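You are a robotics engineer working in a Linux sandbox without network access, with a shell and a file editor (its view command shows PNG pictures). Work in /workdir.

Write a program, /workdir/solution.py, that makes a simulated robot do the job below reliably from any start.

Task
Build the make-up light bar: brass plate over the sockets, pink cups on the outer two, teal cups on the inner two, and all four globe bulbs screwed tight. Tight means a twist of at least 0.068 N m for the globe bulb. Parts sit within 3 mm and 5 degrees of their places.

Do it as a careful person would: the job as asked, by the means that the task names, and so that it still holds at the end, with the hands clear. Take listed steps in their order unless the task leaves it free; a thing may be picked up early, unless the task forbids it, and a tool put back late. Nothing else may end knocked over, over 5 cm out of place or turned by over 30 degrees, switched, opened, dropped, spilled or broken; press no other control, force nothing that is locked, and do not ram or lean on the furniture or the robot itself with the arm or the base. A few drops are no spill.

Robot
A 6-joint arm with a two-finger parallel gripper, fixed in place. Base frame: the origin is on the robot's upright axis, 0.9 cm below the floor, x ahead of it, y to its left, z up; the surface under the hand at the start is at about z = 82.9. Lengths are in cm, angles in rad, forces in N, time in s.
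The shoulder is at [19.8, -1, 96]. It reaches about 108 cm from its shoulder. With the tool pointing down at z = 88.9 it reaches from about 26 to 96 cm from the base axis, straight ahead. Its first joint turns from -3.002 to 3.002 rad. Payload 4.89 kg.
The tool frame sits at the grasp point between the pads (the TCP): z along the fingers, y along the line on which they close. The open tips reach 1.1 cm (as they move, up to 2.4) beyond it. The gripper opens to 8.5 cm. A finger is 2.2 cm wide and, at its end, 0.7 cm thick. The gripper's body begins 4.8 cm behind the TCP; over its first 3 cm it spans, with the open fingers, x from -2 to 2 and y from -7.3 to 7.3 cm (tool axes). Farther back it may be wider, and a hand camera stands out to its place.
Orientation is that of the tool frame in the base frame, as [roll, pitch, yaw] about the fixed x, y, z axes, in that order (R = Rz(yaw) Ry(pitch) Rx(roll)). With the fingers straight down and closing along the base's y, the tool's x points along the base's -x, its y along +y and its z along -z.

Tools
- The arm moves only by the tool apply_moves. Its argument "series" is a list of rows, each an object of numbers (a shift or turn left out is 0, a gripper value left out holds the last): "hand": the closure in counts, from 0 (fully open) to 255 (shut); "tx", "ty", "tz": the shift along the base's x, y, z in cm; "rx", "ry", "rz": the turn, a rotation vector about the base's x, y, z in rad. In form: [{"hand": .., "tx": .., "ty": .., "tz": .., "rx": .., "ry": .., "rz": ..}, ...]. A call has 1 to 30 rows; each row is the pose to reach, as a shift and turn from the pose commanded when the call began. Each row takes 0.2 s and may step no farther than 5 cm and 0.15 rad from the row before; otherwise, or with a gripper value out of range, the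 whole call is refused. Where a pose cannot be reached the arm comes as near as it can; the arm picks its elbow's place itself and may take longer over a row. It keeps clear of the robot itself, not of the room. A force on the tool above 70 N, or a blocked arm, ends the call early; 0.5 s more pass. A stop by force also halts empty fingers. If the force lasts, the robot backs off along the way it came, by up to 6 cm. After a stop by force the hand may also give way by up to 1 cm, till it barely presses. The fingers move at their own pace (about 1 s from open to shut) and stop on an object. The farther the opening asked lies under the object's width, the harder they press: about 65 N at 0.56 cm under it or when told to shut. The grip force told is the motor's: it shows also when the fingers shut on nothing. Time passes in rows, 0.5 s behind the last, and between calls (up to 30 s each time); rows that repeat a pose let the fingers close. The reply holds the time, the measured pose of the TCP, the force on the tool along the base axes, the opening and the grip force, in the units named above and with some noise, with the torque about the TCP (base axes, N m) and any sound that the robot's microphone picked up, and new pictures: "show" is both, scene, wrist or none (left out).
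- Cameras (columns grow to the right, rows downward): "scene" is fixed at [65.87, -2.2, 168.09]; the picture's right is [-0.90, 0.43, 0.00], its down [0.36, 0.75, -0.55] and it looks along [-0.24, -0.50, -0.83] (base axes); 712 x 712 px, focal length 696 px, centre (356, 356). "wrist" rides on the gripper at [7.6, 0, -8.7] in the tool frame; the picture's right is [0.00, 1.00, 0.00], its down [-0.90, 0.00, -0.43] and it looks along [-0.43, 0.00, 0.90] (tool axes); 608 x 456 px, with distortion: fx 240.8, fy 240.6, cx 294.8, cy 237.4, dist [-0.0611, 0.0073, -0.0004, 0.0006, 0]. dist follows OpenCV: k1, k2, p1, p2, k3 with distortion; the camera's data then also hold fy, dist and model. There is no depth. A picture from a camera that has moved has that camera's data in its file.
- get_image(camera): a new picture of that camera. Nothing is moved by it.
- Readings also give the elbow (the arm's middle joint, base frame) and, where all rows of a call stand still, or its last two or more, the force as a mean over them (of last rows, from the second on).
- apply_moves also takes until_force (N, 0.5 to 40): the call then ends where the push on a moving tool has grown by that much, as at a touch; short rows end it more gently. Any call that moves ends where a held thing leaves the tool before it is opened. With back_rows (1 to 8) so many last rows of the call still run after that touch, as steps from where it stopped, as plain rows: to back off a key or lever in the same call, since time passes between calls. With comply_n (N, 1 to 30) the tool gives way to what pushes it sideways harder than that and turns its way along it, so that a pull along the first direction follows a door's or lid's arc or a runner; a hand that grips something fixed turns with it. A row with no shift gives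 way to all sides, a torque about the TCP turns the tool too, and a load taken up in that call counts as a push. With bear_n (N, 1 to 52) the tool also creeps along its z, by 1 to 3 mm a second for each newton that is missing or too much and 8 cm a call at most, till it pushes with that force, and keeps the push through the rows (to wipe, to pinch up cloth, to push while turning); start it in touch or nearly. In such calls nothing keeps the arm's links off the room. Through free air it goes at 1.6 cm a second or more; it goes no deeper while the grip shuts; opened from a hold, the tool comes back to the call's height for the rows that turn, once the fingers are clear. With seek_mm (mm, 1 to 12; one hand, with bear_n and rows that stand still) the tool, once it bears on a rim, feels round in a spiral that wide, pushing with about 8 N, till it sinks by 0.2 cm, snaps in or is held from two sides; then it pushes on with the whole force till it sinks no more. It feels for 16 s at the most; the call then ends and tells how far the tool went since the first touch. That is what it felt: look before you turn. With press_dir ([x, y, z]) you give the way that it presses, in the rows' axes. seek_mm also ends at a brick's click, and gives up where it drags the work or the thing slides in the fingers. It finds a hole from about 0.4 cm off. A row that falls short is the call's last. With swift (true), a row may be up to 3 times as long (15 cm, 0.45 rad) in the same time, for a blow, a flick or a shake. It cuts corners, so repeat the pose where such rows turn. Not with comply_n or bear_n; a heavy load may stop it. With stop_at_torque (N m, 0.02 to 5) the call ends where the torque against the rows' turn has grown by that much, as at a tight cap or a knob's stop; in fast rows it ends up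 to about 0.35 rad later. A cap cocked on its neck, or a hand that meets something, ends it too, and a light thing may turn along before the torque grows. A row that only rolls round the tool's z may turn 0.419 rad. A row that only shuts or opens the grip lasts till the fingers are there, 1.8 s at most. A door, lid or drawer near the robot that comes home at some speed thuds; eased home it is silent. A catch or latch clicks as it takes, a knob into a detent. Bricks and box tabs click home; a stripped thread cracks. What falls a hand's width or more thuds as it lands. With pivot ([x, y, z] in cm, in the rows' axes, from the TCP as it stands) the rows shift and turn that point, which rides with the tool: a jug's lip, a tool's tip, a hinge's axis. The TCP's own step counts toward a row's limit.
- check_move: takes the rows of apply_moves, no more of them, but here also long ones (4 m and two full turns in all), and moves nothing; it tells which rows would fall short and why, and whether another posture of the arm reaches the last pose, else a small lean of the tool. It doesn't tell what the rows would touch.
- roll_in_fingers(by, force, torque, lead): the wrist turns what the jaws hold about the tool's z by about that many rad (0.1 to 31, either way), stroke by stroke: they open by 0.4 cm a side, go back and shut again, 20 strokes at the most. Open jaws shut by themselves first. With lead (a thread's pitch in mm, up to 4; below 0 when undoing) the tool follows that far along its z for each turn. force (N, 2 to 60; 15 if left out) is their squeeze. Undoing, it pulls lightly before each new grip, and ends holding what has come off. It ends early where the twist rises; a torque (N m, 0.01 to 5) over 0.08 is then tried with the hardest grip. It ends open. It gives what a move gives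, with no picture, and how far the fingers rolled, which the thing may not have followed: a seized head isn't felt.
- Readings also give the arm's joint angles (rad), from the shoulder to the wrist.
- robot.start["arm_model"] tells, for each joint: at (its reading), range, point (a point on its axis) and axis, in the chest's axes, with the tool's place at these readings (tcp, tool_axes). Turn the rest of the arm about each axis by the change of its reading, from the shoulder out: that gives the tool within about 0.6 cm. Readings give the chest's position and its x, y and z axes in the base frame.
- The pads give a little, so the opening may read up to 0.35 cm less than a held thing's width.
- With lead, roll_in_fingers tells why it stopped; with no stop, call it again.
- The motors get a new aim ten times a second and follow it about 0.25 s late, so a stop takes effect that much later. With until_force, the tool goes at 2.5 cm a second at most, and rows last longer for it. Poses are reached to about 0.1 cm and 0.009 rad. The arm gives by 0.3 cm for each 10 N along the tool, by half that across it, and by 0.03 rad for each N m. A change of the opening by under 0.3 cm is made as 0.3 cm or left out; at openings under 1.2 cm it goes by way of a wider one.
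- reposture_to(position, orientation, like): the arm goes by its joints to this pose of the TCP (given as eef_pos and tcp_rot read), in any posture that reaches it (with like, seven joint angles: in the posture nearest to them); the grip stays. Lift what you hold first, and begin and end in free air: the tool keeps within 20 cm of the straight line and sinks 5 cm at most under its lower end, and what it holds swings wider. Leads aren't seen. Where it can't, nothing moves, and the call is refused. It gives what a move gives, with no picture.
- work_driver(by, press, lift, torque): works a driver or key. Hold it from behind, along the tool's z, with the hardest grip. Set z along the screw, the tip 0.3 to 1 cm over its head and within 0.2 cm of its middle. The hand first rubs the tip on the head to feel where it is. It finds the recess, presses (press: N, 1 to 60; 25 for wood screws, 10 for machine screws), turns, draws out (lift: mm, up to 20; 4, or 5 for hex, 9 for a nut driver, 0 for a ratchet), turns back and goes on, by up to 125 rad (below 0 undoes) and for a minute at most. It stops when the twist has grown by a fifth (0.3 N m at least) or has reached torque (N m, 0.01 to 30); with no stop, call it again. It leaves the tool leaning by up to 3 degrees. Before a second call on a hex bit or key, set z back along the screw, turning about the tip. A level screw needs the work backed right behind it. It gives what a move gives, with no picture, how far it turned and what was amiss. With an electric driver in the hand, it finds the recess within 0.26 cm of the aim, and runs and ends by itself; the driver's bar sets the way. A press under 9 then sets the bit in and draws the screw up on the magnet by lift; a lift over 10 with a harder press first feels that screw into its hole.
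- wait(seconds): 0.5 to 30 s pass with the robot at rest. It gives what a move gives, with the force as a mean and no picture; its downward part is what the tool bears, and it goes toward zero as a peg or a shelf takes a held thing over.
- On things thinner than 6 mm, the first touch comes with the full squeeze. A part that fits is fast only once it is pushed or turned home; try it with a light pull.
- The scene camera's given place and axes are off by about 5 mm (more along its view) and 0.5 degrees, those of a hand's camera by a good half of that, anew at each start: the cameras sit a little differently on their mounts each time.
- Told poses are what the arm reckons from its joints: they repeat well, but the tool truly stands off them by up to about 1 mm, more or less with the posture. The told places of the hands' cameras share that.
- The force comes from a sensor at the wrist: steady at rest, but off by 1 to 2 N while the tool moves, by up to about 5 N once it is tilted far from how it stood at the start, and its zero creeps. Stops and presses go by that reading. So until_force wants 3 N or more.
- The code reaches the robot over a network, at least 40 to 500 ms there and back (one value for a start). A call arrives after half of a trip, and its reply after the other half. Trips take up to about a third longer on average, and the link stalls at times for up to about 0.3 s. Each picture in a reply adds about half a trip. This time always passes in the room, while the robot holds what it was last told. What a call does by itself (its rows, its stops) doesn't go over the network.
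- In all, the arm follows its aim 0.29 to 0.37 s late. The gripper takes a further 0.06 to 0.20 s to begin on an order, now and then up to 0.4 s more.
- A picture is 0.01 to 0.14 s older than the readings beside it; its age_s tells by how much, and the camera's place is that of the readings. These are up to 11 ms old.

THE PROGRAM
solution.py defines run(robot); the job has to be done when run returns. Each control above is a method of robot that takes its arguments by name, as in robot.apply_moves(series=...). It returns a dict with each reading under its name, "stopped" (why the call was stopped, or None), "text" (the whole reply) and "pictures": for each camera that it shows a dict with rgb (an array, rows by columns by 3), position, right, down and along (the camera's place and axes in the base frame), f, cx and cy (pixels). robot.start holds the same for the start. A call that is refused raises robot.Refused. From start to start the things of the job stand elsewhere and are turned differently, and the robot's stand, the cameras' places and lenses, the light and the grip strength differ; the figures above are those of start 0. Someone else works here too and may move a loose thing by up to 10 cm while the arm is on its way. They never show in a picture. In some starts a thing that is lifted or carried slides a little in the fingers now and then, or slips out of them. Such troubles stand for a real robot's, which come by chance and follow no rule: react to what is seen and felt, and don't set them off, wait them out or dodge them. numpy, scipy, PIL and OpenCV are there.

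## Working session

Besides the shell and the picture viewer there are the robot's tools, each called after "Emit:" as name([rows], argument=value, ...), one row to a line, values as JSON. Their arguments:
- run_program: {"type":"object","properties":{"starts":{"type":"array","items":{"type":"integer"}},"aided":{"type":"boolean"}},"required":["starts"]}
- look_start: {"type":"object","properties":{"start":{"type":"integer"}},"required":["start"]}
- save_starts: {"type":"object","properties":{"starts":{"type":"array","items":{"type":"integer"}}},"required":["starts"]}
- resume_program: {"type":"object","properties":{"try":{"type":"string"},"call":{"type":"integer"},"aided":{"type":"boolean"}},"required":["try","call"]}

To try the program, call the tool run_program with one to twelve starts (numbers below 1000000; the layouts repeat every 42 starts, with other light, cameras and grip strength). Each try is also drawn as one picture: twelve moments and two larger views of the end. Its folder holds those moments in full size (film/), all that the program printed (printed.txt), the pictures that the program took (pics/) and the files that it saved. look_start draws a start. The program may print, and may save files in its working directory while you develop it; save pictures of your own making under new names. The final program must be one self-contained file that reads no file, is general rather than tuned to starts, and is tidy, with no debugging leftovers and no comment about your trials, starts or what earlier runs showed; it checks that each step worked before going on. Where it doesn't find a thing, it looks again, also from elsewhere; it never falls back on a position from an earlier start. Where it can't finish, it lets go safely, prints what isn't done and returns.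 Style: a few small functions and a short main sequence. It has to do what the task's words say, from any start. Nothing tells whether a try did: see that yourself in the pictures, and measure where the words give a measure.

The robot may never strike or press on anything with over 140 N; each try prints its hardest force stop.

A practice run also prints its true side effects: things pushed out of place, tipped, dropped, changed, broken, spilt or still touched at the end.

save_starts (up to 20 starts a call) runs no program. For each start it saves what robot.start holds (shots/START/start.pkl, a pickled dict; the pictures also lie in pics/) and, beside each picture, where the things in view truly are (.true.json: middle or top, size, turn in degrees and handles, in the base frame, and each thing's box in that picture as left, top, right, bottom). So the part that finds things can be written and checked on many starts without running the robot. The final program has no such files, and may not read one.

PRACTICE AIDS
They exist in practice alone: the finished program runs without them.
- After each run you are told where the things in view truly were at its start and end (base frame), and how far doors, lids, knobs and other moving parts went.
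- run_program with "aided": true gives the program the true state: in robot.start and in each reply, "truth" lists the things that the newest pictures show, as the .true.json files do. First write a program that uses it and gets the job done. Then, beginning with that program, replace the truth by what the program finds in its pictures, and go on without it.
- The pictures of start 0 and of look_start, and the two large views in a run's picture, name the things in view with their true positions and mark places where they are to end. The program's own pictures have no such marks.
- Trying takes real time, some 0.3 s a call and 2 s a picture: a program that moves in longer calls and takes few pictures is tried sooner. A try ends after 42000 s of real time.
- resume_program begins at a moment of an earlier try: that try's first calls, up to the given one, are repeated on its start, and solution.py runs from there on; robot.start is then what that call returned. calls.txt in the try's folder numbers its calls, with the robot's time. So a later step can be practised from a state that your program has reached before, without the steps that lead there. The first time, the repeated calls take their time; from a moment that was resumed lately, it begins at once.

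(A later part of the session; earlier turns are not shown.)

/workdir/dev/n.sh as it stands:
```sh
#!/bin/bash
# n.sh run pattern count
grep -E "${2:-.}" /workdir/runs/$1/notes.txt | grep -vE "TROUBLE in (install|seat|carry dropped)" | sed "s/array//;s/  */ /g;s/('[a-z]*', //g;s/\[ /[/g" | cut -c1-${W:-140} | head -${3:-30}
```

Emit:
run_program(starts=[4,19,20,23,24,25,26,27,28,30,31,32], aided=true)

```text
start 4: the program ran to its end; ended at 939 s after 452 calls; force stops 0; side effects: none; picture: runs/029_start4/film.png
truly, at the start (base frame, cm): brass cover plate middle [16.4, -66.4, 83.0], turned 174.0 degrees; fluted socket cup middle [57.0, -59.3, 82.0], turned -35.0 degrees; fluted socket cup middle [49.5, -66.6, 83.2], turned 174.0 degrees; fluted socket cup middle [48.1, -79.8, 83.2], turned 174.0 degrees; fluted socket cup middle [48.8, -73.2, 83.2], turned 174.0 degrees; globe bulb middle [24.5, -76.5, 86.6], turned 174.0 degrees; globe bulb middle [16.6, -75.6, 86.6], turned 174.0 degrees; globe bulb middle [8.6, -74.8, 86.6], turned 174.0 degrees; globe bulb middle [0.7, -73.9, 86.6], turned 174.0 degrees; lavender oil bottle pump middle [-32.8, -71.5, 96.7], slid to -0.0 (shut 0.0, open 1.4); oil diffuser lid middle [-32.8, -85.6, 91.8], turned to -0.0 degrees (shut 0.0, open 100.0); oil diffuser plug middle [-28.2, -99.0, 107.0], turned 174.0 degrees; lavender oil bottle middle [-32.8, -72.1, 87.7], turned 174.0 degrees; battery charger plug middle [-14.8, -100.5, 107.0], turned 174.0 degrees; diffuser button middle [-32.0, -78.5, 83.1], slid to -0.0 (shut 0.0, open 0.3); curling wand switch middle [-13.1, -62.2, 85.5], turned to -0.0 degrees (shut 0.0, open 50.0)
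truly, at the end (base frame, cm): brass cover plate middle [17.3, -57.3, 84.0], turned 174.0 degrees; fluted socket cup middle [29.9, -58.7, 85.7], turned -74.0 degrees; fluted socket cup middle [13.0, -56.9, 85.7], turned 148.0 degrees; fluted socket cup middle [21.5, -57.8, 85.7], turned 147.0 degrees; fluted socket cup middle [4.6, -55.9, 85.7], turned 151.0 degrees; globe bulb middle [29.9, -58.7, 89.0], turned 168.0 degrees; globe bulb middle [21.5, -57.8, 89.0], turned 168.0 degrees; globe bulb middle [13.0, -56.9, 89.0], turned 178.0 degrees; globe bulb middle [4.6, -55.9, 89.0], turned 177.0 degrees; light bar base middle [17.2, -57.3, 84.5], turned 174.0 degrees; light bar work board middle [26.0, -67.4, 82.7], turned 174.0 degrees; wax heat dial middle [36.9, -82.9, 85.0], turned to 0.0 degrees (shut 0.0, open 140.0); wax warmer middle [36.0, -91.6, 84.8], turned 174.0 degrees; wide middle drawer middle [46.4, -46.8, 70.7], slid to 2.65 (shut 0.0, open 24.0); roller heater switch middle [51.5, -87.2, 83.8], turned to -0.0 degrees (shut 0.0, open 50.0); hair dryer middle [61.8, -76.4, 84.6], turned 174.0 degrees
truly, parts that move: lavender oil bottle pump slides from 0 (shut) to 14 (open) mm: -0 at the start, -0 to -0 on the way, -0 at the end; oil diffuser lid turns from 0 (shut) to 100 (open) degrees: -0 at the start, -0 to -0 on the way, -0 at the end; diffuser button slides from 0 (shut) to 3 (open) mm: -0 at the start, -0 to -0 on the way, -0 at the end; curling wand switch turns from 0 (shut) to 50 (open) degrees: -0 at the start, -0 to -0 on the way, -0 at the end; nail lamp button slides from 0 (shut) to 3 (open) mm: -0 at the start, -0 to -0 on the way, -0 at the end; make-up lamp switch turns from 0 (shut) to 50 (open) degrees: 50 at the start,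 50 to 50 on the way, 50 at the end; wax heat dial turns from 0 (shut) to 140 (open) degrees: 0 at the start, 0 to 0 on the way, 0 at the end; roller drawer slides from 0 (shut) to 240 (open) mm: 0 at the start, 0 to 0 on the way, 0 at the end
The light bar is built.

start 19: the program ran to its end; ended at 910 s after 508 calls; force stops 0; side effects: none; picture: runs/029_start19/film.png
truly, at the start (base frame, cm): brass cover plate middle [26.2, -68.5, 84.3], turned 171.0 degrees; fluted socket cup middle [67.1, -61.7, 83.4], turned -75.0 degrees; fluted socket cup middle [59.3, -70.6, 84.6], turned 171.0 degrees; fluted socket cup middle [57.2, -83.6, 84.6], turned 171.0 degrees; fluted socket cup middle [58.2, -77.1, 84.6], turned 171.0 degrees; globe bulb middle [33.8, -79.1, 87.9], turned 171.0 degrees; globe bulb middle [25.9, -77.8, 87.9], turned 171.0 degrees; globe bulb middle [18.0, -76.5, 87.9], turned 171.0 degrees; globe bulb middle [10.1, -75.2, 87.9], turned 171.0 degrees; light bar base middle [27.6, -59.6, 85.9], turned 171.0 degrees; light bar work board middle [35.8, -70.1, 84.1], turned 171.0 degrees
truly, at the end (base frame, cm): brass cover plate middle [27.7, -59.6, 85.3], turned 171.0 degrees; fluted socket cup middle [40.2, -61.5, 87.1], turned -122.0 degrees; fluted socket cup middle [23.4, -58.9, 87.1], turned 138.0 degrees; fluted socket cup middle [31.8, -60.3, 87.1], turned 142.0 degrees; fluted socket cup middle [15.0, -57.6, 87.1], turned 138.0 degrees; globe bulb middle [40.2, -61.6, 90.4], turned 152.0 degrees; globe bulb middle [31.8, -60.2, 90.4], turned 162.0 degrees; globe bulb middle [23.4, -58.9, 90.4], turned 162.0 degrees; globe bulb middle [15.0, -57.5, 90.4], turned 172.0 degrees; light bar base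 middle [27.6, -59.6, 85.9], turned 171.0 degrees; light bar work board middle [35.8, -70.1, 84.1], turned 171.0 degrees; wax heat dial middle [45.8, -86.1, 86.4], turned to 0.0 degrees (shut 0.0, open 140.0); wax warmer middle [44.4, -94.8, 86.1], turned 171.0 degrees; nail lamp button middle [17.8, -93.5, 93.3], slid to -0.0 (shut 0.0, open 0.3); roller heater switch middle [60.2, -91.2, 85.2], turned to -0.0 degrees (shut 0.0, open 50.0); hair dryer middle [71.0, -80.9, 86.0], turned 171.0 degrees
truly, parts that move: nail lamp button slides from 0 (shut) to 3 (open) mm: -0 at the start, -0 to -0 on the way, -0 at the end; curling wand switch turns from 0 (shut) to 50 (open) degrees: -0 at the start, -0 to -0 on the way, -0 at the end; wax heat dial turns from 0 (shut) to 140 (open) degrees: 0 at the start, 0 to 0 on the way, 0 at the end; roller heater switch turns from 0 (shut) to 50 (open) degrees: -0 at the start, -0 to -0 on the way, -0 at the end; hair dryer switch turns from 0 (shut) to 50 (open) degrees: -0 at the start, -0 to -0 on the way, -0 at the end; roller heater lid turns from 0 (shut) to 95 (open) degrees: -0 at the start, -0 to -0 on the way, -0 at the end; cleaner start button slides from 0 (shut) to 3 (open) mm: -0 at the start, -0 to -0 on the way, -0 at the end; sprung minus contact slides from 0 (shut) to 4 (open) mm: -0 at the start, -0 to -0 on the way, -0 at the end
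The light bar is built.

start 20: the program ran to its end; ended at 847 s after 501 calls; force stops 0; side effects: none; picture: runs/029_start20/film.png
truly, at the start (base frame, cm): brass cover plate middle [36.6, -59.8, 83.2], turned 179.0 degrees; fluted socket cup middle [77.6, -51.2, 82.2], turned -123.0 degrees; fluted socket cup middle [69.6, -57.0, 83.4], turned 179.0 degrees; fluted socket cup middle [69.4, -70.2, 83.4], turned 179.0 degrees; fluted socket cup middle [69.5, -63.6, 83.4], turned 179.0 degrees; globe bulb middle [45.6, -69.1, 86.8], turned 179.0 degrees; globe bulb middle [37.6, -69.0, 86.8], turned 179.0 degrees; globe bulb middle [29.6, -68.9, 86.8], turned 179.0 degrees; globe bulb middle [21.6, -68.7, 86.8], turned 179.0 degrees
truly, at the end (base frame, cm): brass cover plate middle [36.7, -50.7, 84.2], turned 179.0 degrees; fluted socket cup middle [49.4, -50.9, 85.9], turned -167.0 degrees; fluted socket cup middle [32.5, -50.7, 85.9], turned 136.0 degrees; fluted socket cup middle [41.0, -50.7, 85.9], turned 134.0 degrees; fluted socket cup middle [24.0, -50.5, 85.9], turned 138.0 degrees; globe bulb middle [49.5, -50.9, 89.2], turned 158.0 degrees; globe bulb middle [41.0, -50.8, 89.2], turned 168.0 degrees; globe bulb middle [32.5, -50.6, 89.2], turned 168.0 degrees; globe bulb middle [24.0, -50.5, 89.2], turned 178.0 degrees; light bar base middle [36.8, -50.7, 84.7], turned 179.0 degrees; light bar work board middle [46.2, -59.9, 82.9], turned 179.0 degrees; wax heat dial middle [58.5, -74.4, 85.2], turned to 0.0 degrees (shut 0.0, open 140.0); wax warmer middle [58.4, -83.2, 85.0], turned 179.0 degrees; nail lamp button middle [31.9, -85.7, 92.1], slid to -0.0 (shut 0.0, open 0.3); roller heater switch middle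 [73.5, -77.4, 84.0], turned to -0.0 degrees (shut 0.0, open 50.0); hair dryer middle [82.7, -65.6, 84.8], turned 179.0 degrees
truly, parts that move: nail lamp button slides from 0 (shut) to 3 (open) mm: -0 at the start, -0 to -0 on the way, -0 at the end; curling wand switch turns from 0 (shut) to 50 (open) degrees: -0 at the start, -0 to -0 on the way, -0 at the end; wax heat dial turns from 0 (shut) to 140 (open) degrees: 0 at the start, 0 to 0 on the way, 0 at the end; roller heater switch turns from 0 (shut) to 50 (open) degrees: -0 at the start, -0 to -0 on the way, -0 at the end; hair dryer switch turns from 0 (shut) to 50 (open) degrees: -0 at the start, -0 to -0 on the way, -0 at the end; roller heater lid turns from 0 (shut) to 95 (open) degrees: -0 at the start, -0 to -0 on the way, -0 at the end; cleaner start button slides from 0 (shut) to 3 (open) mm: -0 at the start, -0 to -0 on the way, -0 at the end; sprung minus contact slides from 0 (shut) to 4 (open) mm: -0 at the start, -0 to -0 on the way, -0 at the end
The light bar is built.

start 23: the program ran to its end; ended at 885 s after 360 calls; force stops 0; side effects: none; picture: runs/029_start23/film.png
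truly, at the start (base frame, cm): brass cover plate middle [43.0, -55.8, 84.7], turned -166.0 degrees; fluted socket cup middle [78.8, -35.9, 83.7], turned 59.0 degrees; fluted socket cup middle [74.2, -44.5, 84.9], turned -166.0 degrees; fluted socket cup middle [77.5, -57.3, 84.9], turned -166.0 degrees; fluted socket cup middle [75.8, -50.9, 84.9], turned -166.0 degrees; globe bulb middle [54.2, -62.5, 88.3], turned -166.0 degrees; globe bulb middle [46.5, -64.5, 88.3], turned -166.0 degrees; globe bulb middle [38.7, -66.4, 88.3], turned -166.0 degrees; globe bulb middle [31.0, -68.4, 88.3], turned -166.0 degrees; curling wand switch middle [13.9, -62.2, 87.2], turned to -0.0 degrees (shut 0.0, open 50.0); curling wand middle [4.3, -65.2, 84.6], turned -166.0 degrees; lavender oil bottle pump middle [-1.2, -77.8, 98.4], slid to -0.0 (shut 0.0, open 1.4); light bar base middle [40.8, -47.1, 86.2], turned -166.0 degrees; rechargeable cell middle [16.4, -72.5, 83.6], turned -146.0 degrees; rose face cloth middle [-14.0, -49.1, 83.0], its own corners [[-24.4, -63.1, 83.0], [-0.8, -59.7, 83.0], [-4.0, -35.8, 83.0], [-27.6, -39.2, 83.0]], 100% lying open; lavender oil bottle middle [-1.1, -78.4, 89.4], turned -166.0 degrees
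truly, at the end (base frame, cm): brass cover plate middle [40.8, -47.2, 85.7], turned -166.0 degrees; fluted socket cup middle [47.6, -50.9, 84.9], turned 38.0 degrees; fluted socket cup middle [74.2, -44.5, 84.9], turned -166.0 degrees; fluted socket cup middle [77.5, -57.3, 84.9], turned -166.0 degrees; fluted socket cup middle [28.3, -50.4, 87.4], turned 145.0 degrees; globe bulb middle [54.2, -62.5, 88.3], turned -166.0 degrees; globe bulb middle [46.5, -64.5, 88.3], turned -166.0 degrees; globe bulb middle [38.7, -66.5, 88.3], turned -166.0 degrees; globe bulb middle [31.0, -68.5, 88.3], turned -166.0 degrees; light bar base middle [40.8, -47.2, 86.2], turned -166.0 degrees; light bar work board middle [52.4, -53.5, 84.4], turned -166.0 degrees; wax heat dial middle [68.1, -64.2, 86.7], turned to 0.0 degrees (shut 0.0, open 140.0); nail lamp button middle [45.3, -82.1, 93.6], slid to -0.0 (shut 0.0, open 0.3); nail lamp middle [50.1, -78.8, 88.0], turned -166.0 degrees; wax warmer middle [70.2, -72.7, 86.5], turned -166.0 degrees; curling wand switch middle [13.9, -62.2, 87.2], turned to -0.0 degrees (shut 0.0, open 50.0)
truly, parts that move: curling wand switch turns from 0 (shut) to 50 (open) degrees: -0 at the start, -0 to -0 on the way, -0 at the end; lavender oil bottle pump slides from 0 (shut) to 14 (open) mm: -0 at the start, -0 to -0 on the way, -0 at the end; nail lamp button slides from 0 (shut) to 3 (open) mm: -0 at the start, -0 to -0 on the way, -0 at the end; wax heat dial turns from 0 (shut) to 140 (open) degrees: 0 at the start, 0 to 0 on the way, 0 at the end; roller drawer slides from 0 (shut) to 240 (open) mm: 45.4 at the start, 45.4 to 45.4 on the way, 45.4 at the end; wide middle drawer slides from 0 (shut) to 240 (open) mm: 0 at the start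, 0 to 0 on the way, 0 at the end; roller heater switch turns from 0 (shut) to 50 (open) degrees: -0 at the start, -0 to -0 on the way, -0 at the end; hair dryer switch turns from 0 (shut) to 50 (open) degrees: -0 at the start, -0 to -0 on the way, -0 at the end
Stopped: this step does not work out. Not done: the pink cup on socket 1, the pink cup on socket 4, the teal cup on socket 2, the teal cup on socket 3, the bulb in socket 1, tightening bulb 1, the bulb in socket 2, tightening bulb 2, the bulb in socket 3, tightening bulb 3, the bulb in socket 4, tightening bulb 4.

start 24: the program ran to its end; ended at 841 s after 505 calls; force stops 0; side effects: none; picture: runs/029_start24/film.png
truly, at the start (base frame, cm): brass cover plate middle [36.3, -61.8, 84.4], turned 179.0 degrees; fluted socket cup middle [68.5, -47.4, 83.5], turned 70.0 degrees; fluted socket cup middle [69.4, -59.2, 84.7], turned 179.0 degrees; fluted socket cup middle [69.1, -72.4, 84.7], turned 179.0 degrees; fluted socket cup middle [69.3, -65.8, 84.7], turned 179.0 degrees; globe bulb middle [45.3, -71.2, 88.0], turned 179.0 degrees; globe bulb middle [37.3, -71.0, 88.0], turned 179.0 degrees; globe bulb middle [29.3, -70.9, 88.0], turned 179.0 degrees; globe bulb middle [21.3, -70.7, 88.0], turned 179.0 degrees; light bar base middle [36.5, -52.8, 86.0], turned 179.0 degrees; light bar work board middle [46.0, -62.0, 84.2], turned 179.0 degrees
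truly, at the end (base frame, cm): brass cover plate middle [36.7, -52.9, 85.4], turned 179.0 degrees; fluted socket cup middle [23.9, -52.5, 87.2], turned 29.0 degrees; fluted socket cup middle [32.4, -52.7, 87.2], turned 138.0 degrees; fluted socket cup middle [40.9, -52.9, 87.2], turned 146.0 degrees; fluted socket cup middle [49.4, -53.0, 87.2], turned 144.0 degrees; globe bulb middle [49.3, -53.1, 90.5], turned 157.0 degrees; globe bulb middle [40.8, -52.9, 90.5], turned 168.0 degrees; globe bulb middle [32.3, -52.7, 90.5], turned 167.0 degrees; globe bulb middle [23.8, -52.5, 90.5], turned 178.0 degrees; light bar base middle [36.6, -52.8, 86.0], turned 179.0 degrees; light bar work board middle [46.0, -62.0, 84.2], turned 179.0 degrees; wax heat dial middle [58.2, -76.5, 86.5], turned to 0.0 degrees (shut 0.0, open 140.0); wax warmer middle [58.1, -85.3, 86.2], turned 179.0 degrees; wide middle drawer middle [64.5, -38.0, 72.1], slid to 4.25 (shut 0.0, open 24.0); nail lamp button middle [31.5, -87.7, 93.4], slid to -0.0 (shut 0.0, open 0.3); roller heater switch middle [73.2, -79.5, 85.3], turned to -0.0 degrees (shut 0.0, open 50.0)
truly, parts that move: curling wand switch turns from 0 (shut) to 50 (open) degrees: -0 at the start, -0 to -0 on the way, -0 at the end; nail lamp button slides from 0 (shut) to 3 (open) mm: -0 at the start, -0 to -0 on the way, -0 at the end; wax heat dial turns from 0 (shut) to 140 (open) degrees: 0 at the start, 0 to 0 on the way, 0 at the end; wide middle drawer slides from 0 (shut) to 240 (open) mm: 42.5 at the start, 42.5 to 42.5 on the way, 42.5 at the end; roller heater switch turns from 0 (shut) to 50 (open) degrees: -0 at the start, -0 to -0 on the way, -0 at the end; hair dryer switch turns from 0 (shut) to 50 (open) degrees: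 -0 at the start, -0 to -0 on the way, -0 at the end; roller heater lid turns from 0 (shut) to 95 (open) degrees: -0 at the start, -0 to -0 on the way, -0 at the end; sprung minus contact slides from 0 (shut) to 4 (open) mm: -0 at the start, -0 to -0 on the way, -0 at the end
The light bar is built.

start 25: the program ran to its end; ended at 898 s after 420 calls; force stops 0; side effects: none; picture: runs/029_start25/film.png
truly, at the start (base frame, cm): brass cover plate middle [60.6, 27.4, 83.0], turned -93.0 degrees; fluted socket cup middle [49.6, 68.7, 82.0], turned -66.0 degrees; fluted socket cup middle [59.0, 60.5, 83.2], turned -93.0 degrees; fluted socket cup middle [72.2, 59.9, 83.2], turned -93.0 degrees; fluted socket cup middle [65.6, 60.2, 83.2], turned -93.0 degrees; globe bulb middle [70.2, 36.1, 86.6], turned -93.0 degrees; globe bulb middle [69.8, 28.1, 86.6], turned -93.0 degrees; globe bulb middle [69.4, 20.1, 86.6], turned -93.0 degrees; globe bulb middle [69.0, 12.2, 86.6], turned -93.0 degrees; curling wand switch middle [58.0, -2.3, 85.5], turned to -0.0 degrees (shut 0.0, open 50.0); light bar base middle [51.6, 27.9, 84.5], turned -93.0 degrees; rechargeable cell middle [68.5, -3.0, 81.9], turned -73.0 degrees; curling wand middle [58.0, -12.3, 82.9], turned -93.0 degrees; nail lamp button middle [86.3, 21.8, 91.9], slid to -0.0 (shut 0.0, open 0.3); light bar work board middle [61.1, 37.1, 82.7], turned -93.0 degrees; curling wand cord middle [84.9, 4.6, 85.9]
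truly, at the end (base frame, cm): brass cover plate middle [51.5, 28.0, 84.0], turned -93.0 degrees; fluted socket cup middle [52.3, 40.7, 85.7], turned -116.0 degrees; fluted socket cup middle [51.4, 23.7, 85.7], turned -139.0 degrees; fluted socket cup middle [51.8, 32.2, 85.7], turned -128.0 degrees; fluted socket cup middle [50.9, 15.2, 85.7], turned -134.0 degrees; globe bulb middle [52.3, 40.6, 89.0], turned -116.0 degrees; globe bulb middle [51.8, 32.2, 89.0], turned -106.0 degrees; globe bulb middle [51.3, 23.7, 89.0], turned -106.0 degrees; globe bulb middle [50.9, 15.2, 89.0], turned -96.0 degrees; light bar base middle [51.6, 27.9, 84.5], turned -93.0 degrees; light bar work board middle [61.1, 37.1, 82.7], turned -93.0 degrees; wax heat dial middle [75.9, 48.8, 85.0], turned to 0.0 degrees (shut 0.0, open 140.0); wax warmer middle [84.7, 48.4, 84.8], turned -93.0 degrees; nail lamp button middle [86.3, 21.8, 91.9], slid to -0.0 (shut 0.0, open 0.3); roller heater switch middle [79.5, 63.7, 83.9], turned to -0.0 degrees (shut 0.0, open 50.0); hair dryer middle [68.0, 73.3, 84.6], turned -93.0 degrees
truly, parts that move: curling wand switch turns from 0 (shut) to 50 (open) degrees: -0 at the start, -0 to -0 on the way, -0 at the end; nail lamp button slides from 0 (shut) to 3 (open) mm: -0 at the start, -0 to -0 on the way, -0 at the end; wax heat dial turns from 0 (shut) to 140 (open) degrees: 0 at the start, 0 to 0 on the way, 0 at the end; hair dryer switch turns from 0 (shut) to 50 (open) degrees: -0 at the start, -0 to -0 on the way, -0 at the end; roller heater switch turns from 0 (shut) to 50 (open) degrees: -0 at the start, -0 to -0 on the way, -0 at the end; roller heater lid turns from 0 (shut) to 95 (open) degrees: -0 at the start, -0 to -0 on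 the way, -0 at the end; sprung minus contact slides from 0 (shut) to 4 (open) mm: -0 at the start, -0 to -0 on the way, -0 at the end
The light bar is built.

start 26: the program ran to its end; ended at 868 s after 432 calls; force stops 0; side effects: none; picture: runs/029_start26/film.png
truly, at the start (base frame, cm): brass cover plate middle [63.0, 20.7, 83.8], turned -101.0 degrees; fluted socket cup middle [57.0, 57.9, 83.8], turned -112.0 degrees; fluted socket cup middle [66.3, 53.7, 84.0], turned -101.0 degrees; fluted socket cup middle [79.2, 51.1, 84.0], turned -101.0 degrees; fluted socket cup middle [72.7, 52.4, 84.0], turned -101.0 degrees; globe bulb middle [73.8, 27.9, 87.4], turned -101.0 degrees; globe bulb middle [72.3, 20.0, 87.4], turned -101.0 degrees; globe bulb middle [70.7, 12.2, 87.4], turned -101.0 degrees; globe bulb middle [69.1, 4.4, 87.4], turned -101.0 degrees; light bar base middle [54.2, 22.4, 85.3], turned -101.0 degrees
truly, at the end (base frame, cm): brass cover plate middle [54.2, 22.6, 84.8], turned -102.0 degrees; fluted socket cup middle [56.7, 35.1, 86.5], turned -124.0 degrees; fluted socket cup middle [53.3, 18.4, 86.5], turned -144.0 degrees; fluted socket cup middle [55.0, 26.8, 86.5], turned -140.0 degrees; fluted socket cup middle [51.7, 10.1, 86.5], turned -142.0 degrees; globe bulb middle [56.7, 35.0, 89.8], turned -123.0 degrees; globe bulb middle [55.0, 26.7, 89.8], turned -123.0 degrees; globe bulb middle [53.3, 18.4, 89.8], turned -113.0 degrees; globe bulb middle [51.6, 10.0, 89.8], turned -103.0 degrees; light bar base middle [54.1, 22.5, 85.3], turned -101.0 degrees; light bar work board middle [64.9, 30.2, 83.5], turned -101.0 degrees; wax heat dial middle [81.3, 39.6, 85.8], turned to 0.0 degrees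 (shut 0.0, open 140.0); wax warmer middle [89.9, 37.9, 85.6], turned -101.0 degrees; nail lamp button middle [87.6, 11.3, 92.7], slid to -0.0 (shut 0.0, open 0.3); roller heater switch middle [87.0, 53.8, 84.7], turned to -0.0 degrees (shut 0.0, open 50.0); hair dryer middle [77.0, 65.0, 85.4], turned -101.0 degrees
truly, parts that move: nail lamp button slides from 0 (shut) to 3 (open) mm: -0 at the start, -0 to -0 on the way, -0 at the end; wax heat dial turns from 0 (shut) to 140 (open) degrees: 0 at the start, 0 to 0 on the way, 0 at the end; curling wand switch turns from 0 (shut) to 50 (open) degrees: -0 at the start, -0 to -0 on the way, -0 at the end; roller heater switch turns from 0 (shut) to 50 (open) degrees: -0 at the start, -0 to -0 on the way, -0 at the end; hair dryer switch turns from 0 (shut) to 50 (open) degrees: -0 at the start, -0 to -0 on the way, -0 at the end; roller heater lid turns from 0 (shut) to 95 (open) degrees: -0 at the start, -0 to -0 on the way, -0 at the end; sprung minus contact slides from 0 (shut) to 4 (open) mm: -0 at the start, -0 to -0 on the way, -0 at the end
The light bar is built.

start 27: the program ran to its end; ended at 812 s after 425 calls; force stops 0; side effects: none; picture: runs/029_start27/film.png
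truly, at the start (base frame, cm): brass cover plate middle [52.2, 39.4, 84.0], turned -82.0 degrees; fluted socket cup middle [29.3, 69.0, 83.1], turned 169.0 degrees; fluted socket cup middle [44.1, 71.6, 84.3], turned -82.0 degrees; fluted socket cup middle [57.2, 73.5, 84.3], turned -82.0 degrees; fluted socket cup middle [50.7, 72.6, 84.3], turned -82.0 degrees; globe bulb middle [60.0, 49.9, 87.6], turned -82.0 degrees; globe bulb middle [61.1, 42.0, 87.6], turned -82.0 degrees; globe bulb middle [62.3, 34.0, 87.6], turned -82.0 degrees; globe bulb middle [63.5, 26.1, 87.6], turned -82.0 degrees; lavender oil bottle pump middle [69.5, -6.8, 97.7], slid to -0.0 (shut 0.0, open 1.4); curling wand switch middle [55.6, 9.8, 86.5], turned to -0.0 degrees (shut 0.0, open 50.0); rechargeable cell middle [66.0, 11.2, 82.9], turned -62.0 degrees; curling wand middle [57.5, 0.0, 83.9], turned -82.0 degrees; lavender oil bottle middle [70.1, -6.7, 88.7], turned -82.0 degrees; sprung minus contact middle [78.4, 12.2, 84.5], slid to -0.0 (shut 0.0, open 0.4); oil diffuser lid middle [83.2, -3.3, 92.9], turned to -0.0 degrees (shut 0.0, open 100.0)
truly, at the end (base frame, cm): brass cover plate middle [43.2, 38.1, 85.0], turned -82.0 degrees; fluted socket cup middle [45.1, 25.5, 86.8], turned 117.0 degrees; fluted socket cup middle [43.8, 33.9, 86.8], turned -124.0 degrees; fluted socket cup middle [42.7, 42.4, 86.8], turned -118.0 degrees; fluted socket cup middle [41.5, 50.8, 86.8], turned -127.0 degrees; globe bulb middle [41.4, 50.7, 90.1], turned -103.0 degrees; globe bulb middle [42.7, 42.3, 90.1], turned -103.0 degrees; globe bulb middle [43.9, 33.9, 90.1], turned -93.0 degrees; globe bulb middle [45.1, 25.5, 90.1], turned -83.0 degrees; light bar base middle [43.3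, 38.1, 85.6], turned -82.0 degrees; light bar work board middle [50.8, 49.0, 83.8], turned -82.0 degrees; wax heat dial middle [63.0, 63.5, 86.1], turned to 0.0 degrees (shut 0.0, open 140.0); wax warmer middle [71.7, 64.8, 85.8], turned -82.0 degrees; nail lamp button middle [78.6, 39.0, 93.0], slid to -0.0 (shut 0.0, open 0.3); roller heater switch middle [63.6, 78.7, 84.9], turned to -0.0 degrees (shut 0.0, open 50.0); hair dryer middle [50.5, 85.9, 85.6], turned -82.0 degrees
truly, parts that move: lavender oil bottle pump slides from 0 (shut) to 14 (open) mm: -0 at the start, -0 to -0 on the way, -0 at the end; curling wand switch turns from 0 (shut) to 50 (open) degrees: -0 at the start, -0 to -0 on the way, -0 at the end; sprung minus contact slides from 0 (shut) to 4 (open) mm: -0 at the start, -0 to -0 on the way, -0 at the end; oil diffuser lid turns from 0 (shut) to 100 (open) degrees: -0 at the start, -0 to -0 on the way, -0 at the end; nail lamp button slides from 0 (shut) to 3 (open) mm: -0 at the start, -0 to -0 on the way, -0 at the end; wax heat dial turns from 0 (shut) to 140 (open) degrees: 0 at the start, 0 to 0 on the way, 0 at the end; roller drawer slides from 0 (shut) to 240 (open) mm: 32.1 at the start, 32.1 to 32.1 on the way, 32.1 at the end; roller heater switch turns from 0 (shut) to 50 (open) degrees: -0 at the start, -0 to -0 on the way, -0 at the end
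The light bar is built.

start 28: the program ran to its end; ended at 831 s after 417 calls; force stops 0; side effects: none; picture: runs/029_start28/film.png
truly, at the start (base frame, cm): brass cover plate middle [51.6, -37.1, 83.0], turned -134.0 degrees; fluted socket cup middle [65.8, -3.0, 83.0], turned -125.0 degrees; fluted socket cup middle [72.0, -11.0, 83.2], turned -134.0 degrees; fluted socket cup middle [81.5, -20.1, 83.2], turned -134.0 degrees; fluted socket cup middle [76.7, -15.5, 83.2], turned -134.0 degrees; globe bulb middle [64.6, -36.8, 86.6], turned -134.0 degrees; globe bulb middle [59.0, -42.6, 86.6], turned -134.0 degrees; globe bulb middle [53.5, -48.4, 86.6], turned -134.0 degrees; globe bulb middle [48.0, -54.2, 86.6], turned -134.0 degrees; light bar base middle [45.0, -30.9, 84.5], turned -134.0 degrees; light bar work board middle [58.3, -30.1, 82.7], turned -134.0 degrees
truly, at the end (base frame, cm): brass cover plate middle [45.0, -30.8, 84.0], turned -134.0 degrees; fluted socket cup middle [53.9, -21.7, 85.7], turned -138.0 degrees; fluted socket cup middle [42.1, -33.9, 85.7], turned -153.0 degrees; fluted socket cup middle [48.0, -27.8, 85.7], turned -157.0 degrees; fluted socket cup middle [36.2, -40.0, 85.7], turned -155.0 degrees; globe bulb middle [53.9, -21.6, 89.0], turned -138.0 degrees; globe bulb middle [48.0, -27.8, 89.0], turned -128.0 degrees; globe bulb middle [42.1, -33.9, 89.0], turned -117.0 degrees; globe bulb middle [36.2, -40.0, 89.0], turned -118.0 degrees; light bar base middle [45.0, -30.8, 84.5], turned -134.0 degrees; light bar work board middle [58.3, -30.1, 82.7], turned -134.0 degrees; wax heat dial middle [77.2, -30.9, 85.0], turned to 0.0 degrees (shut 0.0, open 140.0); wax warmer middle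 [83.5, -36.9, 84.8], turned -134.0 degrees; nail lamp button middle [67.4, -58.2, 91.9], slid to -0.0 (shut 0.0, open 0.3); roller heater switch middle [89.5, -21.9, 83.8], turned to -0.0 degrees (shut 0.0, open 50.0); hair dryer middle [87.1, -7.2, 84.6], turned -134.0 degrees
truly, parts that move: nail lamp button slides from 0 (shut) to 3 (open) mm: -0 at the start, -0 to -0 on the way, -0 at the end; wax heat dial turns from 0 (shut) to 140 (open) degrees: 0 at the start, 0 to 0 on the way, 0 at the end; curling wand switch turns from 0 (shut) to 50 (open) degrees: -0 at the start, -0 to -0 on the way, -0 at the end; roller heater switch turns from 0 (shut) to 50 (open) degrees: -0 at the start, -0 to -0 on the way, -0 at the end; hair dryer switch turns from 0 (shut) to 50 (open) degrees: -0 at the start, -0 to -0 on the way, -0 at the end; roller heater lid turns from 0 (shut) to 95 (open) degrees: -0 at the start, -0 to -0 on the way, -0 at the end; sprung minus contact slides from 0 (shut) to 4 (open) mm: -0 at the start, -0 to -0 on the way, -0 at the end
The light bar is built.

start 30: the program ran to its end; ended at 887 s after 432 calls; force stops 0; side effects: none; picture: runs/029_start30/film.png
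truly, at the start (base frame, cm): brass cover plate middle [57.9, 18.0, 83.1], turned -55.0 degrees; fluted socket cup middle [24.8, 45.5, 82.1], turned -63.0 degrees; fluted socket cup middle [36.2, 43.0, 83.3], turned -55.0 degrees; fluted socket cup middle [47.0, 50.6, 83.3], turned -55.0 degrees; fluted socket cup middle [41.6, 46.8, 83.3], turned -55.0 degrees; globe bulb middle [60.1, 30.8, 86.7], turned -55.0 degrees; globe bulb middle [64.8, 24.3, 86.7], turned -55.0 degrees; globe bulb middle [69.4, 17.8, 86.7], turned -55.0 degrees; globe bulb middle [74.0, 11.2, 86.7], turned -55.0 degrees; light bar base middle [50.6, 12.8, 84.6], turned -55.0 degrees; light bar work board middle [52.3, 25.9, 82.8], turned -55.0 degrees; wax heat dial middle [56.7, 44.3, 85.1], turned to 0.0 degrees (shut 0.0, open 140.0); hair dryer middle [35.4, 58.6, 84.7], turned -55.0 degrees; hair dryer switch middle [34.9, 62.3, 85.9], turned to -0.0 degrees (shut 0.0, open 50.0); roller heater switch middle [50.3, 58.1, 83.9], turned to -0.0 degrees (shut 0.0, open 50.0); wax warmer middle [63.9, 49.4, 84.9], turned -55.0 degrees
truly, at the end (base frame, cm): brass cover plate middle [50.6, 12.7, 84.1], turned -55.0 degrees; fluted socket cup middle [43.2, 23.2, 85.8], turned -75.0 degrees; fluted socket cup middle [53.1, 9.3, 85.8], turned -57.0 degrees; fluted socket cup middle [48.1, 16.3, 85.8], turned -65.0 degrees; fluted socket cup middle [58.0, 2.4, 85.8], turned -57.0 degrees; globe bulb middle [43.2, 23.2, 89.1], turned -40.0 degrees; globe bulb middle [48.1, 16.2, 89.1], turned -29.0 degrees; globe bulb middle [53.0, 9.3, 89.1], turned -19.0 degrees; globe bulb middle [57.9, 2.4, 89.1], turned -19.0 degrees; light bar base middle [50.6, 12.8, 84.6], turned -55.0 degrees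; light bar work board middle [52.3, 25.9, 82.8], turned -55.0 degrees; wax heat dial middle [56.7, 44.3, 85.1], turned to 0.0 degrees (shut 0.0, open 140.0); wax warmer middle [63.9, 49.4, 84.9], turned -55.0 degrees; nail lamp button middle [81.6, 29.5, 92.0], slid to -0.0 (shut 0.0, open 0.3); roller heater switch middle [50.3, 58.1, 83.9], turned to -0.0 degrees (shut 0.0, open 50.0); hair dryer middle [35.4, 58.6, 84.7], turned -55.0 degrees
truly, parts that move: wax heat dial turns from 0 (shut) to 140 (open) degrees: 0 at the start, 0 to 0 on the way, 0 at the end; hair dryer switch turns from 0 (shut) to 50 (open) degrees: -0 at the start, -0 to -0 on the way, -0 at the end; roller heater switch turns from 0 (shut) to 50 (open) degrees: -0 at the start, -0 to -0 on the way, -0 at the end; nail lamp button slides from 0 (shut) to 3 (open) mm: -0 at the start, -0 to -0 on the way, -0 at the end; curling wand switch turns from 0 (shut) to 50 (open) degrees: -0 at the start, -0 to -0 on the way, -0 at the end; roller heater lid turns from 0 (shut) to 95 (open) degrees: -0 at the start, -0 to -0 on the way, -0 at the end; cleaner start button slides from 0 (shut) to 3 (open) mm: -0 at the start, -0 to -0 on the way, -0 at the end; sprung minus contact slides from 0 (shut) to 4 (open) mm: -0 at the start, -0 to -0 on the way, -0 at the end
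The light bar is built.

start 31: the program ran to its end; ended at 847 s after 419 calls; force stops 0; side effects: none; picture: runs/029_start31/film.png
truly, at the start (base frame, cm): brass cover plate middle [63.9, 13.0, 84.3], turned -99.0 degrees; fluted socket cup middle [58.6, 50.9, 84.6], turned -153.0 degrees; fluted socket cup middle [65.9, 46.1, 84.6], turned -99.0 degrees; fluted socket cup middle [78.9, 44.1, 84.6], turned -99.0 degrees; fluted socket cup middle [72.4, 45.1, 84.6], turned -99.0 degrees; globe bulb middle [74.5, 20.7, 87.9], turned -99.0 degrees; globe bulb middle [73.2, 12.8, 87.9], turned -99.0 degrees; globe bulb middle [71.9, 4.9, 87.9], turned -99.0 degrees; globe bulb middle [70.7, -3.0, 87.9], turned -99.0 degrees; light bar base middle [55.1, 14.5, 85.9], turned -99.0 degrees; light bar work board middle [65.5, 22.6, 84.1], turned -99.0 degrees; curling wand switch middle [58.3, -16.2, 86.8], turned to -0.0 degrees (shut 0.0, open 50.0); nail lamp button middle [88.9, 4.7, 93.3], slid to -0.0 (shut 0.0, open 0.3); curling wand middle [57.2, -26.2, 84.2], turned -99.0 degrees; rechargeable cell middle [68.6, -18.0, 83.2], turned -79.0 degrees; wax heat dial middle [81.5, 32.7, 86.4], turned to 0.0 degrees (shut 0.0, open 140.0)
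truly, at the end (base frame, cm): brass cover plate middle [55.0, 14.5, 85.3], turned -99.0 degrees; fluted socket cup middle [57.1, 27.0, 87.1], turned 157.0 degrees; fluted socket cup middle [54.3, 10.2, 87.1], turned -139.0 degrees; fluted socket cup middle [55.7, 18.6, 87.1], turned -126.0 degrees; fluted socket cup middle [53.0, 1.9, 87.1], turned -138.0 degrees; globe bulb middle [57.0, 27.0, 90.4], turned -118.0 degrees; globe bulb middle [55.7, 18.6, 90.4], turned -108.0 degrees; globe bulb middle [54.3, 10.2, 90.4], turned -98.0 degrees; globe bulb middle [53.0, 1.8, 90.4], turned -99.0 degrees; light bar base middle [55.0, 14.4, 85.9], turned -99.0 degrees; light bar work board middle [65.5, 22.6, 84.1], turned -99.0 degrees; wax heat dial middle [81.5, 32.7, 86.4], turned to 0.0 degrees (shut 0.0, open 140.0); wax warmer middle [90.2, 31.3, 86.1], turned -99.0 degrees; nail lamp button middle [88.9, 4.7, 93.3], slid to -0.0 (shut 0.0, open 0.3); roller heater switch middle [86.6, 47.1, 85.2], turned to -0.0 degrees (shut 0.0, open 50.0); hair dryer middle [76.2, 57.9, 86.0], turned -99.0 degrees
truly, parts that move: curling wand switch turns from 0 (shut) to 50 (open) degrees: -0 at the start, -0 to -0 on the way, -0 at the end; nail lamp button slides from 0 (shut) to 3 (open) mm: -0 at the start, -0 to -0 on the way, -0 at the end; wax heat dial turns from 0 (shut) to 140 (open) degrees: 0 at the start, 0 to 0 on the way, 0 at the end; hair dryer switch turns from 0 (shut) to 50 (open) degrees: -0 at the start, -0 to -0 on the way, -0 at the end; roller heater switch turns from 0 (shut) to 50 (open) degrees: -0 at the start, -0 to -0 on the way, -0 at the end; roller heater lid turns from 0 (shut) to 95 (open) degrees: -0 at the start, -0 to -0 on the way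, -0 at the end; sprung minus contact slides from 0 (shut) to 4 (open) mm: -0 at the start, -0 to -0 on the way, -0 at the end
The light bar is built.

start 32: the program ran to its end; ended at 815 s after 426 calls; force stops 0; side effects: none; picture: runs/029_start32/film.png
truly, at the start (base frame, cm): brass cover plate middle [60.7, 23.3, 83.2], turned -89.0 degrees; fluted socket cup middle [42.3, 55.3, 82.2], turned -8.0 degrees; fluted socket cup middle [56.9, 56.2, 83.4], turned -89.0 degrees; fluted socket cup middle [70.1, 56.4, 83.4], turned -89.0 degrees; fluted socket cup middle [63.5, 56.3, 83.4], turned -89.0 degrees; globe bulb middle [69.7, 32.6, 86.8], turned -89.0 degrees; globe bulb middle [69.9, 24.6, 86.8], turned -89.0 degrees; globe bulb middle [70.0, 16.6, 86.8], turned -89.0 degrees; globe bulb middle [70.1, 8.6, 86.8], turned -89.0 degrees; curling wand switch middle [60.1, -6.5, 85.7], turned to -0.0 degrees (shut 0.0, open 50.0); curling wand middle [60.8, -16.5, 83.1], turned -89.0 degrees; lavender oil bottle pump middle [71.8, -24.9, 96.9], slid to -0.0 (shut 0.0, open 1.4); rechargeable cell middle [70.7, -6.5, 82.1], turned -69.0 degrees; light bar base middle [51.7, 23.1, 84.7], turned -89.0 degrees; lavender oil bottle middle [72.4, -24.9, 87.9], turned -89.0 degrees; sprung minus contact middle [83.1, -7.2, 83.6], slid to -0.0 (shut 0.0, open 0.4)
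truly, at the end (base frame, cm): brass cover plate middle [51.7, 23.1, 84.2], turned -89.0 degrees; fluted socket cup middle [51.9, 10.4, 85.9], turned -48.0 degrees; fluted socket cup middle [51.8, 18.9, 85.9], turned -128.0 degrees; fluted socket cup middle [51.7, 27.4, 85.9], turned -122.0 degrees; fluted socket cup middle [51.5, 35.9, 85.9], turned -125.0 degrees; globe bulb middle [51.4, 35.9, 89.2], turned -108.0 degrees; globe bulb middle [51.6, 27.4, 89.2], turned -98.0 degrees; globe bulb middle [51.7, 18.9, 89.2], turned -88.0 degrees; globe bulb middle [51.9, 10.4, 89.2], turned -88.0 degrees; light bar base middle [51.7, 23.1, 84.7], turned -89.0 degrees; light bar work board middle [60.5, 33.0, 82.9], turned -89.0 degrees; wax heat dial middle [74.6, 45.7, 85.2], turned to 0.0 degrees (shut 0.0, open 140.0); wide middle drawer middle [40.2, 50.7, 70.9], slid to 0.0 (shut 0.0, open 24.0); wax warmer middle [83.4, 45.8, 85.0], turned -89.0 degrees; nail lamp button middle [86.7, 19.4, 92.1], slid to -0.0 (shut 0.0, open 0.3); roller heater switch middle [77.1, 60.7, 84.0], turned to -0.0 degrees (shut 0.0, open 50.0)
truly, parts that move: curling wand switch turns from 0 (shut) to 50 (open) degrees: -0 at the start, -0 to -0 on the way, -0 at the end; lavender oil bottle pump slides from 0 (shut) to 14 (open) mm: -0 at the start, -0 to -0 on the way, -0 at the end; sprung minus contact slides from 0 (shut) to 4 (open) mm: -0 at the start, -0 to -0 on the way, -0 at the end; nail lamp button slides from 0 (shut) to 3 (open) mm: -0 at the start, -0 to -0 on the way, -0 at the end; wax heat dial turns from 0 (shut) to 140 (open) degrees: 0 at the start, 0 to 0 on the way, 0 at the end; roller drawer slides from 0 (shut) to 240 (open) mm: 0 at the start, 0 to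 0 on the way, 0 at the end; wide middle drawer slides from 0 (shut) to 240 (open) mm: 0 at the start, 0 to 0 on the way, 0 at the end; hair dryer switch turns from 0 (shut) to 50 (open) degrees: -0 at the start, -0 to -0 on the way, -0 at the end
The light bar is built.
```

```bash
cd /workdir && W=120 dev/n.sh 029_start23 . 34 | tail -24; for d in runs/029_*; do r=$(basename $d); [ $r = 029_start23 ] && continue; echo $r; W=150 dev/n.sh $r "TROUBLE|SLID|STOP|SOUND|SEEK|BUMP|SETDOWN|PULLED|TRUTH" 8; done
```

```text
61 77.3 == install pink cup 0
70 82.3 survey pink cup [[39.5, 10.5, 0.9], [32.9, -3.2, 2.3]]
77 98.8 inspect q 1.22 [32.95 -3.25 2.1 ] tilt 1.0 err (([-0.08, -0.03, 0.11]), 0)
83 109.5 picked 3.41 20.4 [0.04 0. 1.44] lean 0.00 slant 0.00 head 122
88 118.2 in_hand q 1.00 [0.07 -0.01 -0.05] tilt 0.9 err (([-0.06, 0.16, 0.12]), 0)
90 123.6 seated [-0.02 -0.05 0.14] [-0.4, 0.2, 1.0]
99 132.3 inspect q 0.87 [-12.86 8.61 4.44] tilt 16.6 err (([-0.12, -0.05, -0.01]), 0)
99 132.3 == install pink cup 0
100 134.3 TRUTH [[39.6, 10.6, -0.2], 0), [33.1, 3.3, 1.0], 0), [33.1, -9.9, 1.0], 0), [-12.7, 8.9, 3.5], 0)]
104 137.4 survey pink cup [[-12.9, 9.8, 8.6]]
110 142.5 inspect q 0.78 [-12.9 8.51 3.71] tilt 143.9 err (([-0.02, 0.14, 1.03]), 0)
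116 160.2 inspect q 0.72 [-13.01 8.88 5.53] tilt 9.7 err (([-0.17, -0.02, 1.05]), 0)
125 179.7 survey pink cup [[39.5, 10.5, 0.9], [43.7, -1.5, 4.7]]
131 199.4 inspect q 1.18 [39.56 10.51 0.86] tilt 1.8 err (([-0.08, -0.07, 0.07]), 0)
137 210.5 picked 3.41 20.4 [0. 0. 1.43] lean 0.00 slant 0.00 head 131
142 219.8 in_hand q 0.96 [0.09 -0. -0.03] tilt 1.0 err (([-0.13, 0.11, 0.1 ]), 0)
145 241.2 SEEK t since the first touch: [-0.14, 0.53, -0.42]
chest position: [-0.01, 0.02, 95.99]
chest axes: [[1.0, 0.0, 0.0001], [0.0, 1.0, -0.0001], [-0.0001, 0.0001, 1.0]]
151 247.9 in_hand q 0.98 [0.07 0.01 -0.48] tilt 1.9 err (([-0.11, 0.16, 0.09]), 2)
151 247.9 SLID [0.07 0.01 -0.48] [0.01 -0.04 0.02]
154 269.0 SEEK ent since the first touch: [-0.24, 0.6, 0.06]
chest position: [-0.01, 0.02, 95.99]
chest axes: [[1.0, 0.0, 0.0001], [0.0, 1.0, -0.0001], [-0.0001, 0.0001, 1.0]]
029_start19
51 65.6 SLID [0.1 0.02 0.04] [0.02 -0.01 -0. ]
029_start20
162 199.4 STOP stopped in row 4: it sank and bears again, or is held from two sides; the commanded pose i [12.53 9.05 6.34]
162 199.4 SEEK 001, 0.0], [0.0001, 1.0, 0.0], [0.0, 0.0, 1.0]]
250 279.6 STOP stopped in row 10: the held thing left the tool; the commanded pose is now the measured on [11.73 -1.5 9.28]
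250 279.6 TROUBLE in carry stopped in row 10: the held thing left the tool; the commanded pose is now the measured one
253 282.4 TRUTH [[12.7, 9.0, 3.5], 0), [-4.2, 9.0, 3.5], 0), [15.8, -3.3, 1.0], 0), [-12.8, 9.1, 3.5], 0)]
029_start24
51 62.0 SLID [0.12 0.06 -0.07] [0.01 -0.01 0. ]
029_start25
029_start26
029_start27
122 166.1 SLID [0.1 0. 0.48] [-0.03 0.01 0. ]
029_start28
029_start30
242 329.0 SLID [0.1 0.04 -0.41] [0. -0.01 -0. ]
029_start31
029_start32
320 439.3 SLID [0.18 0.02 -0.58] [0.01 -0.03 -0. ]
029_start4
```

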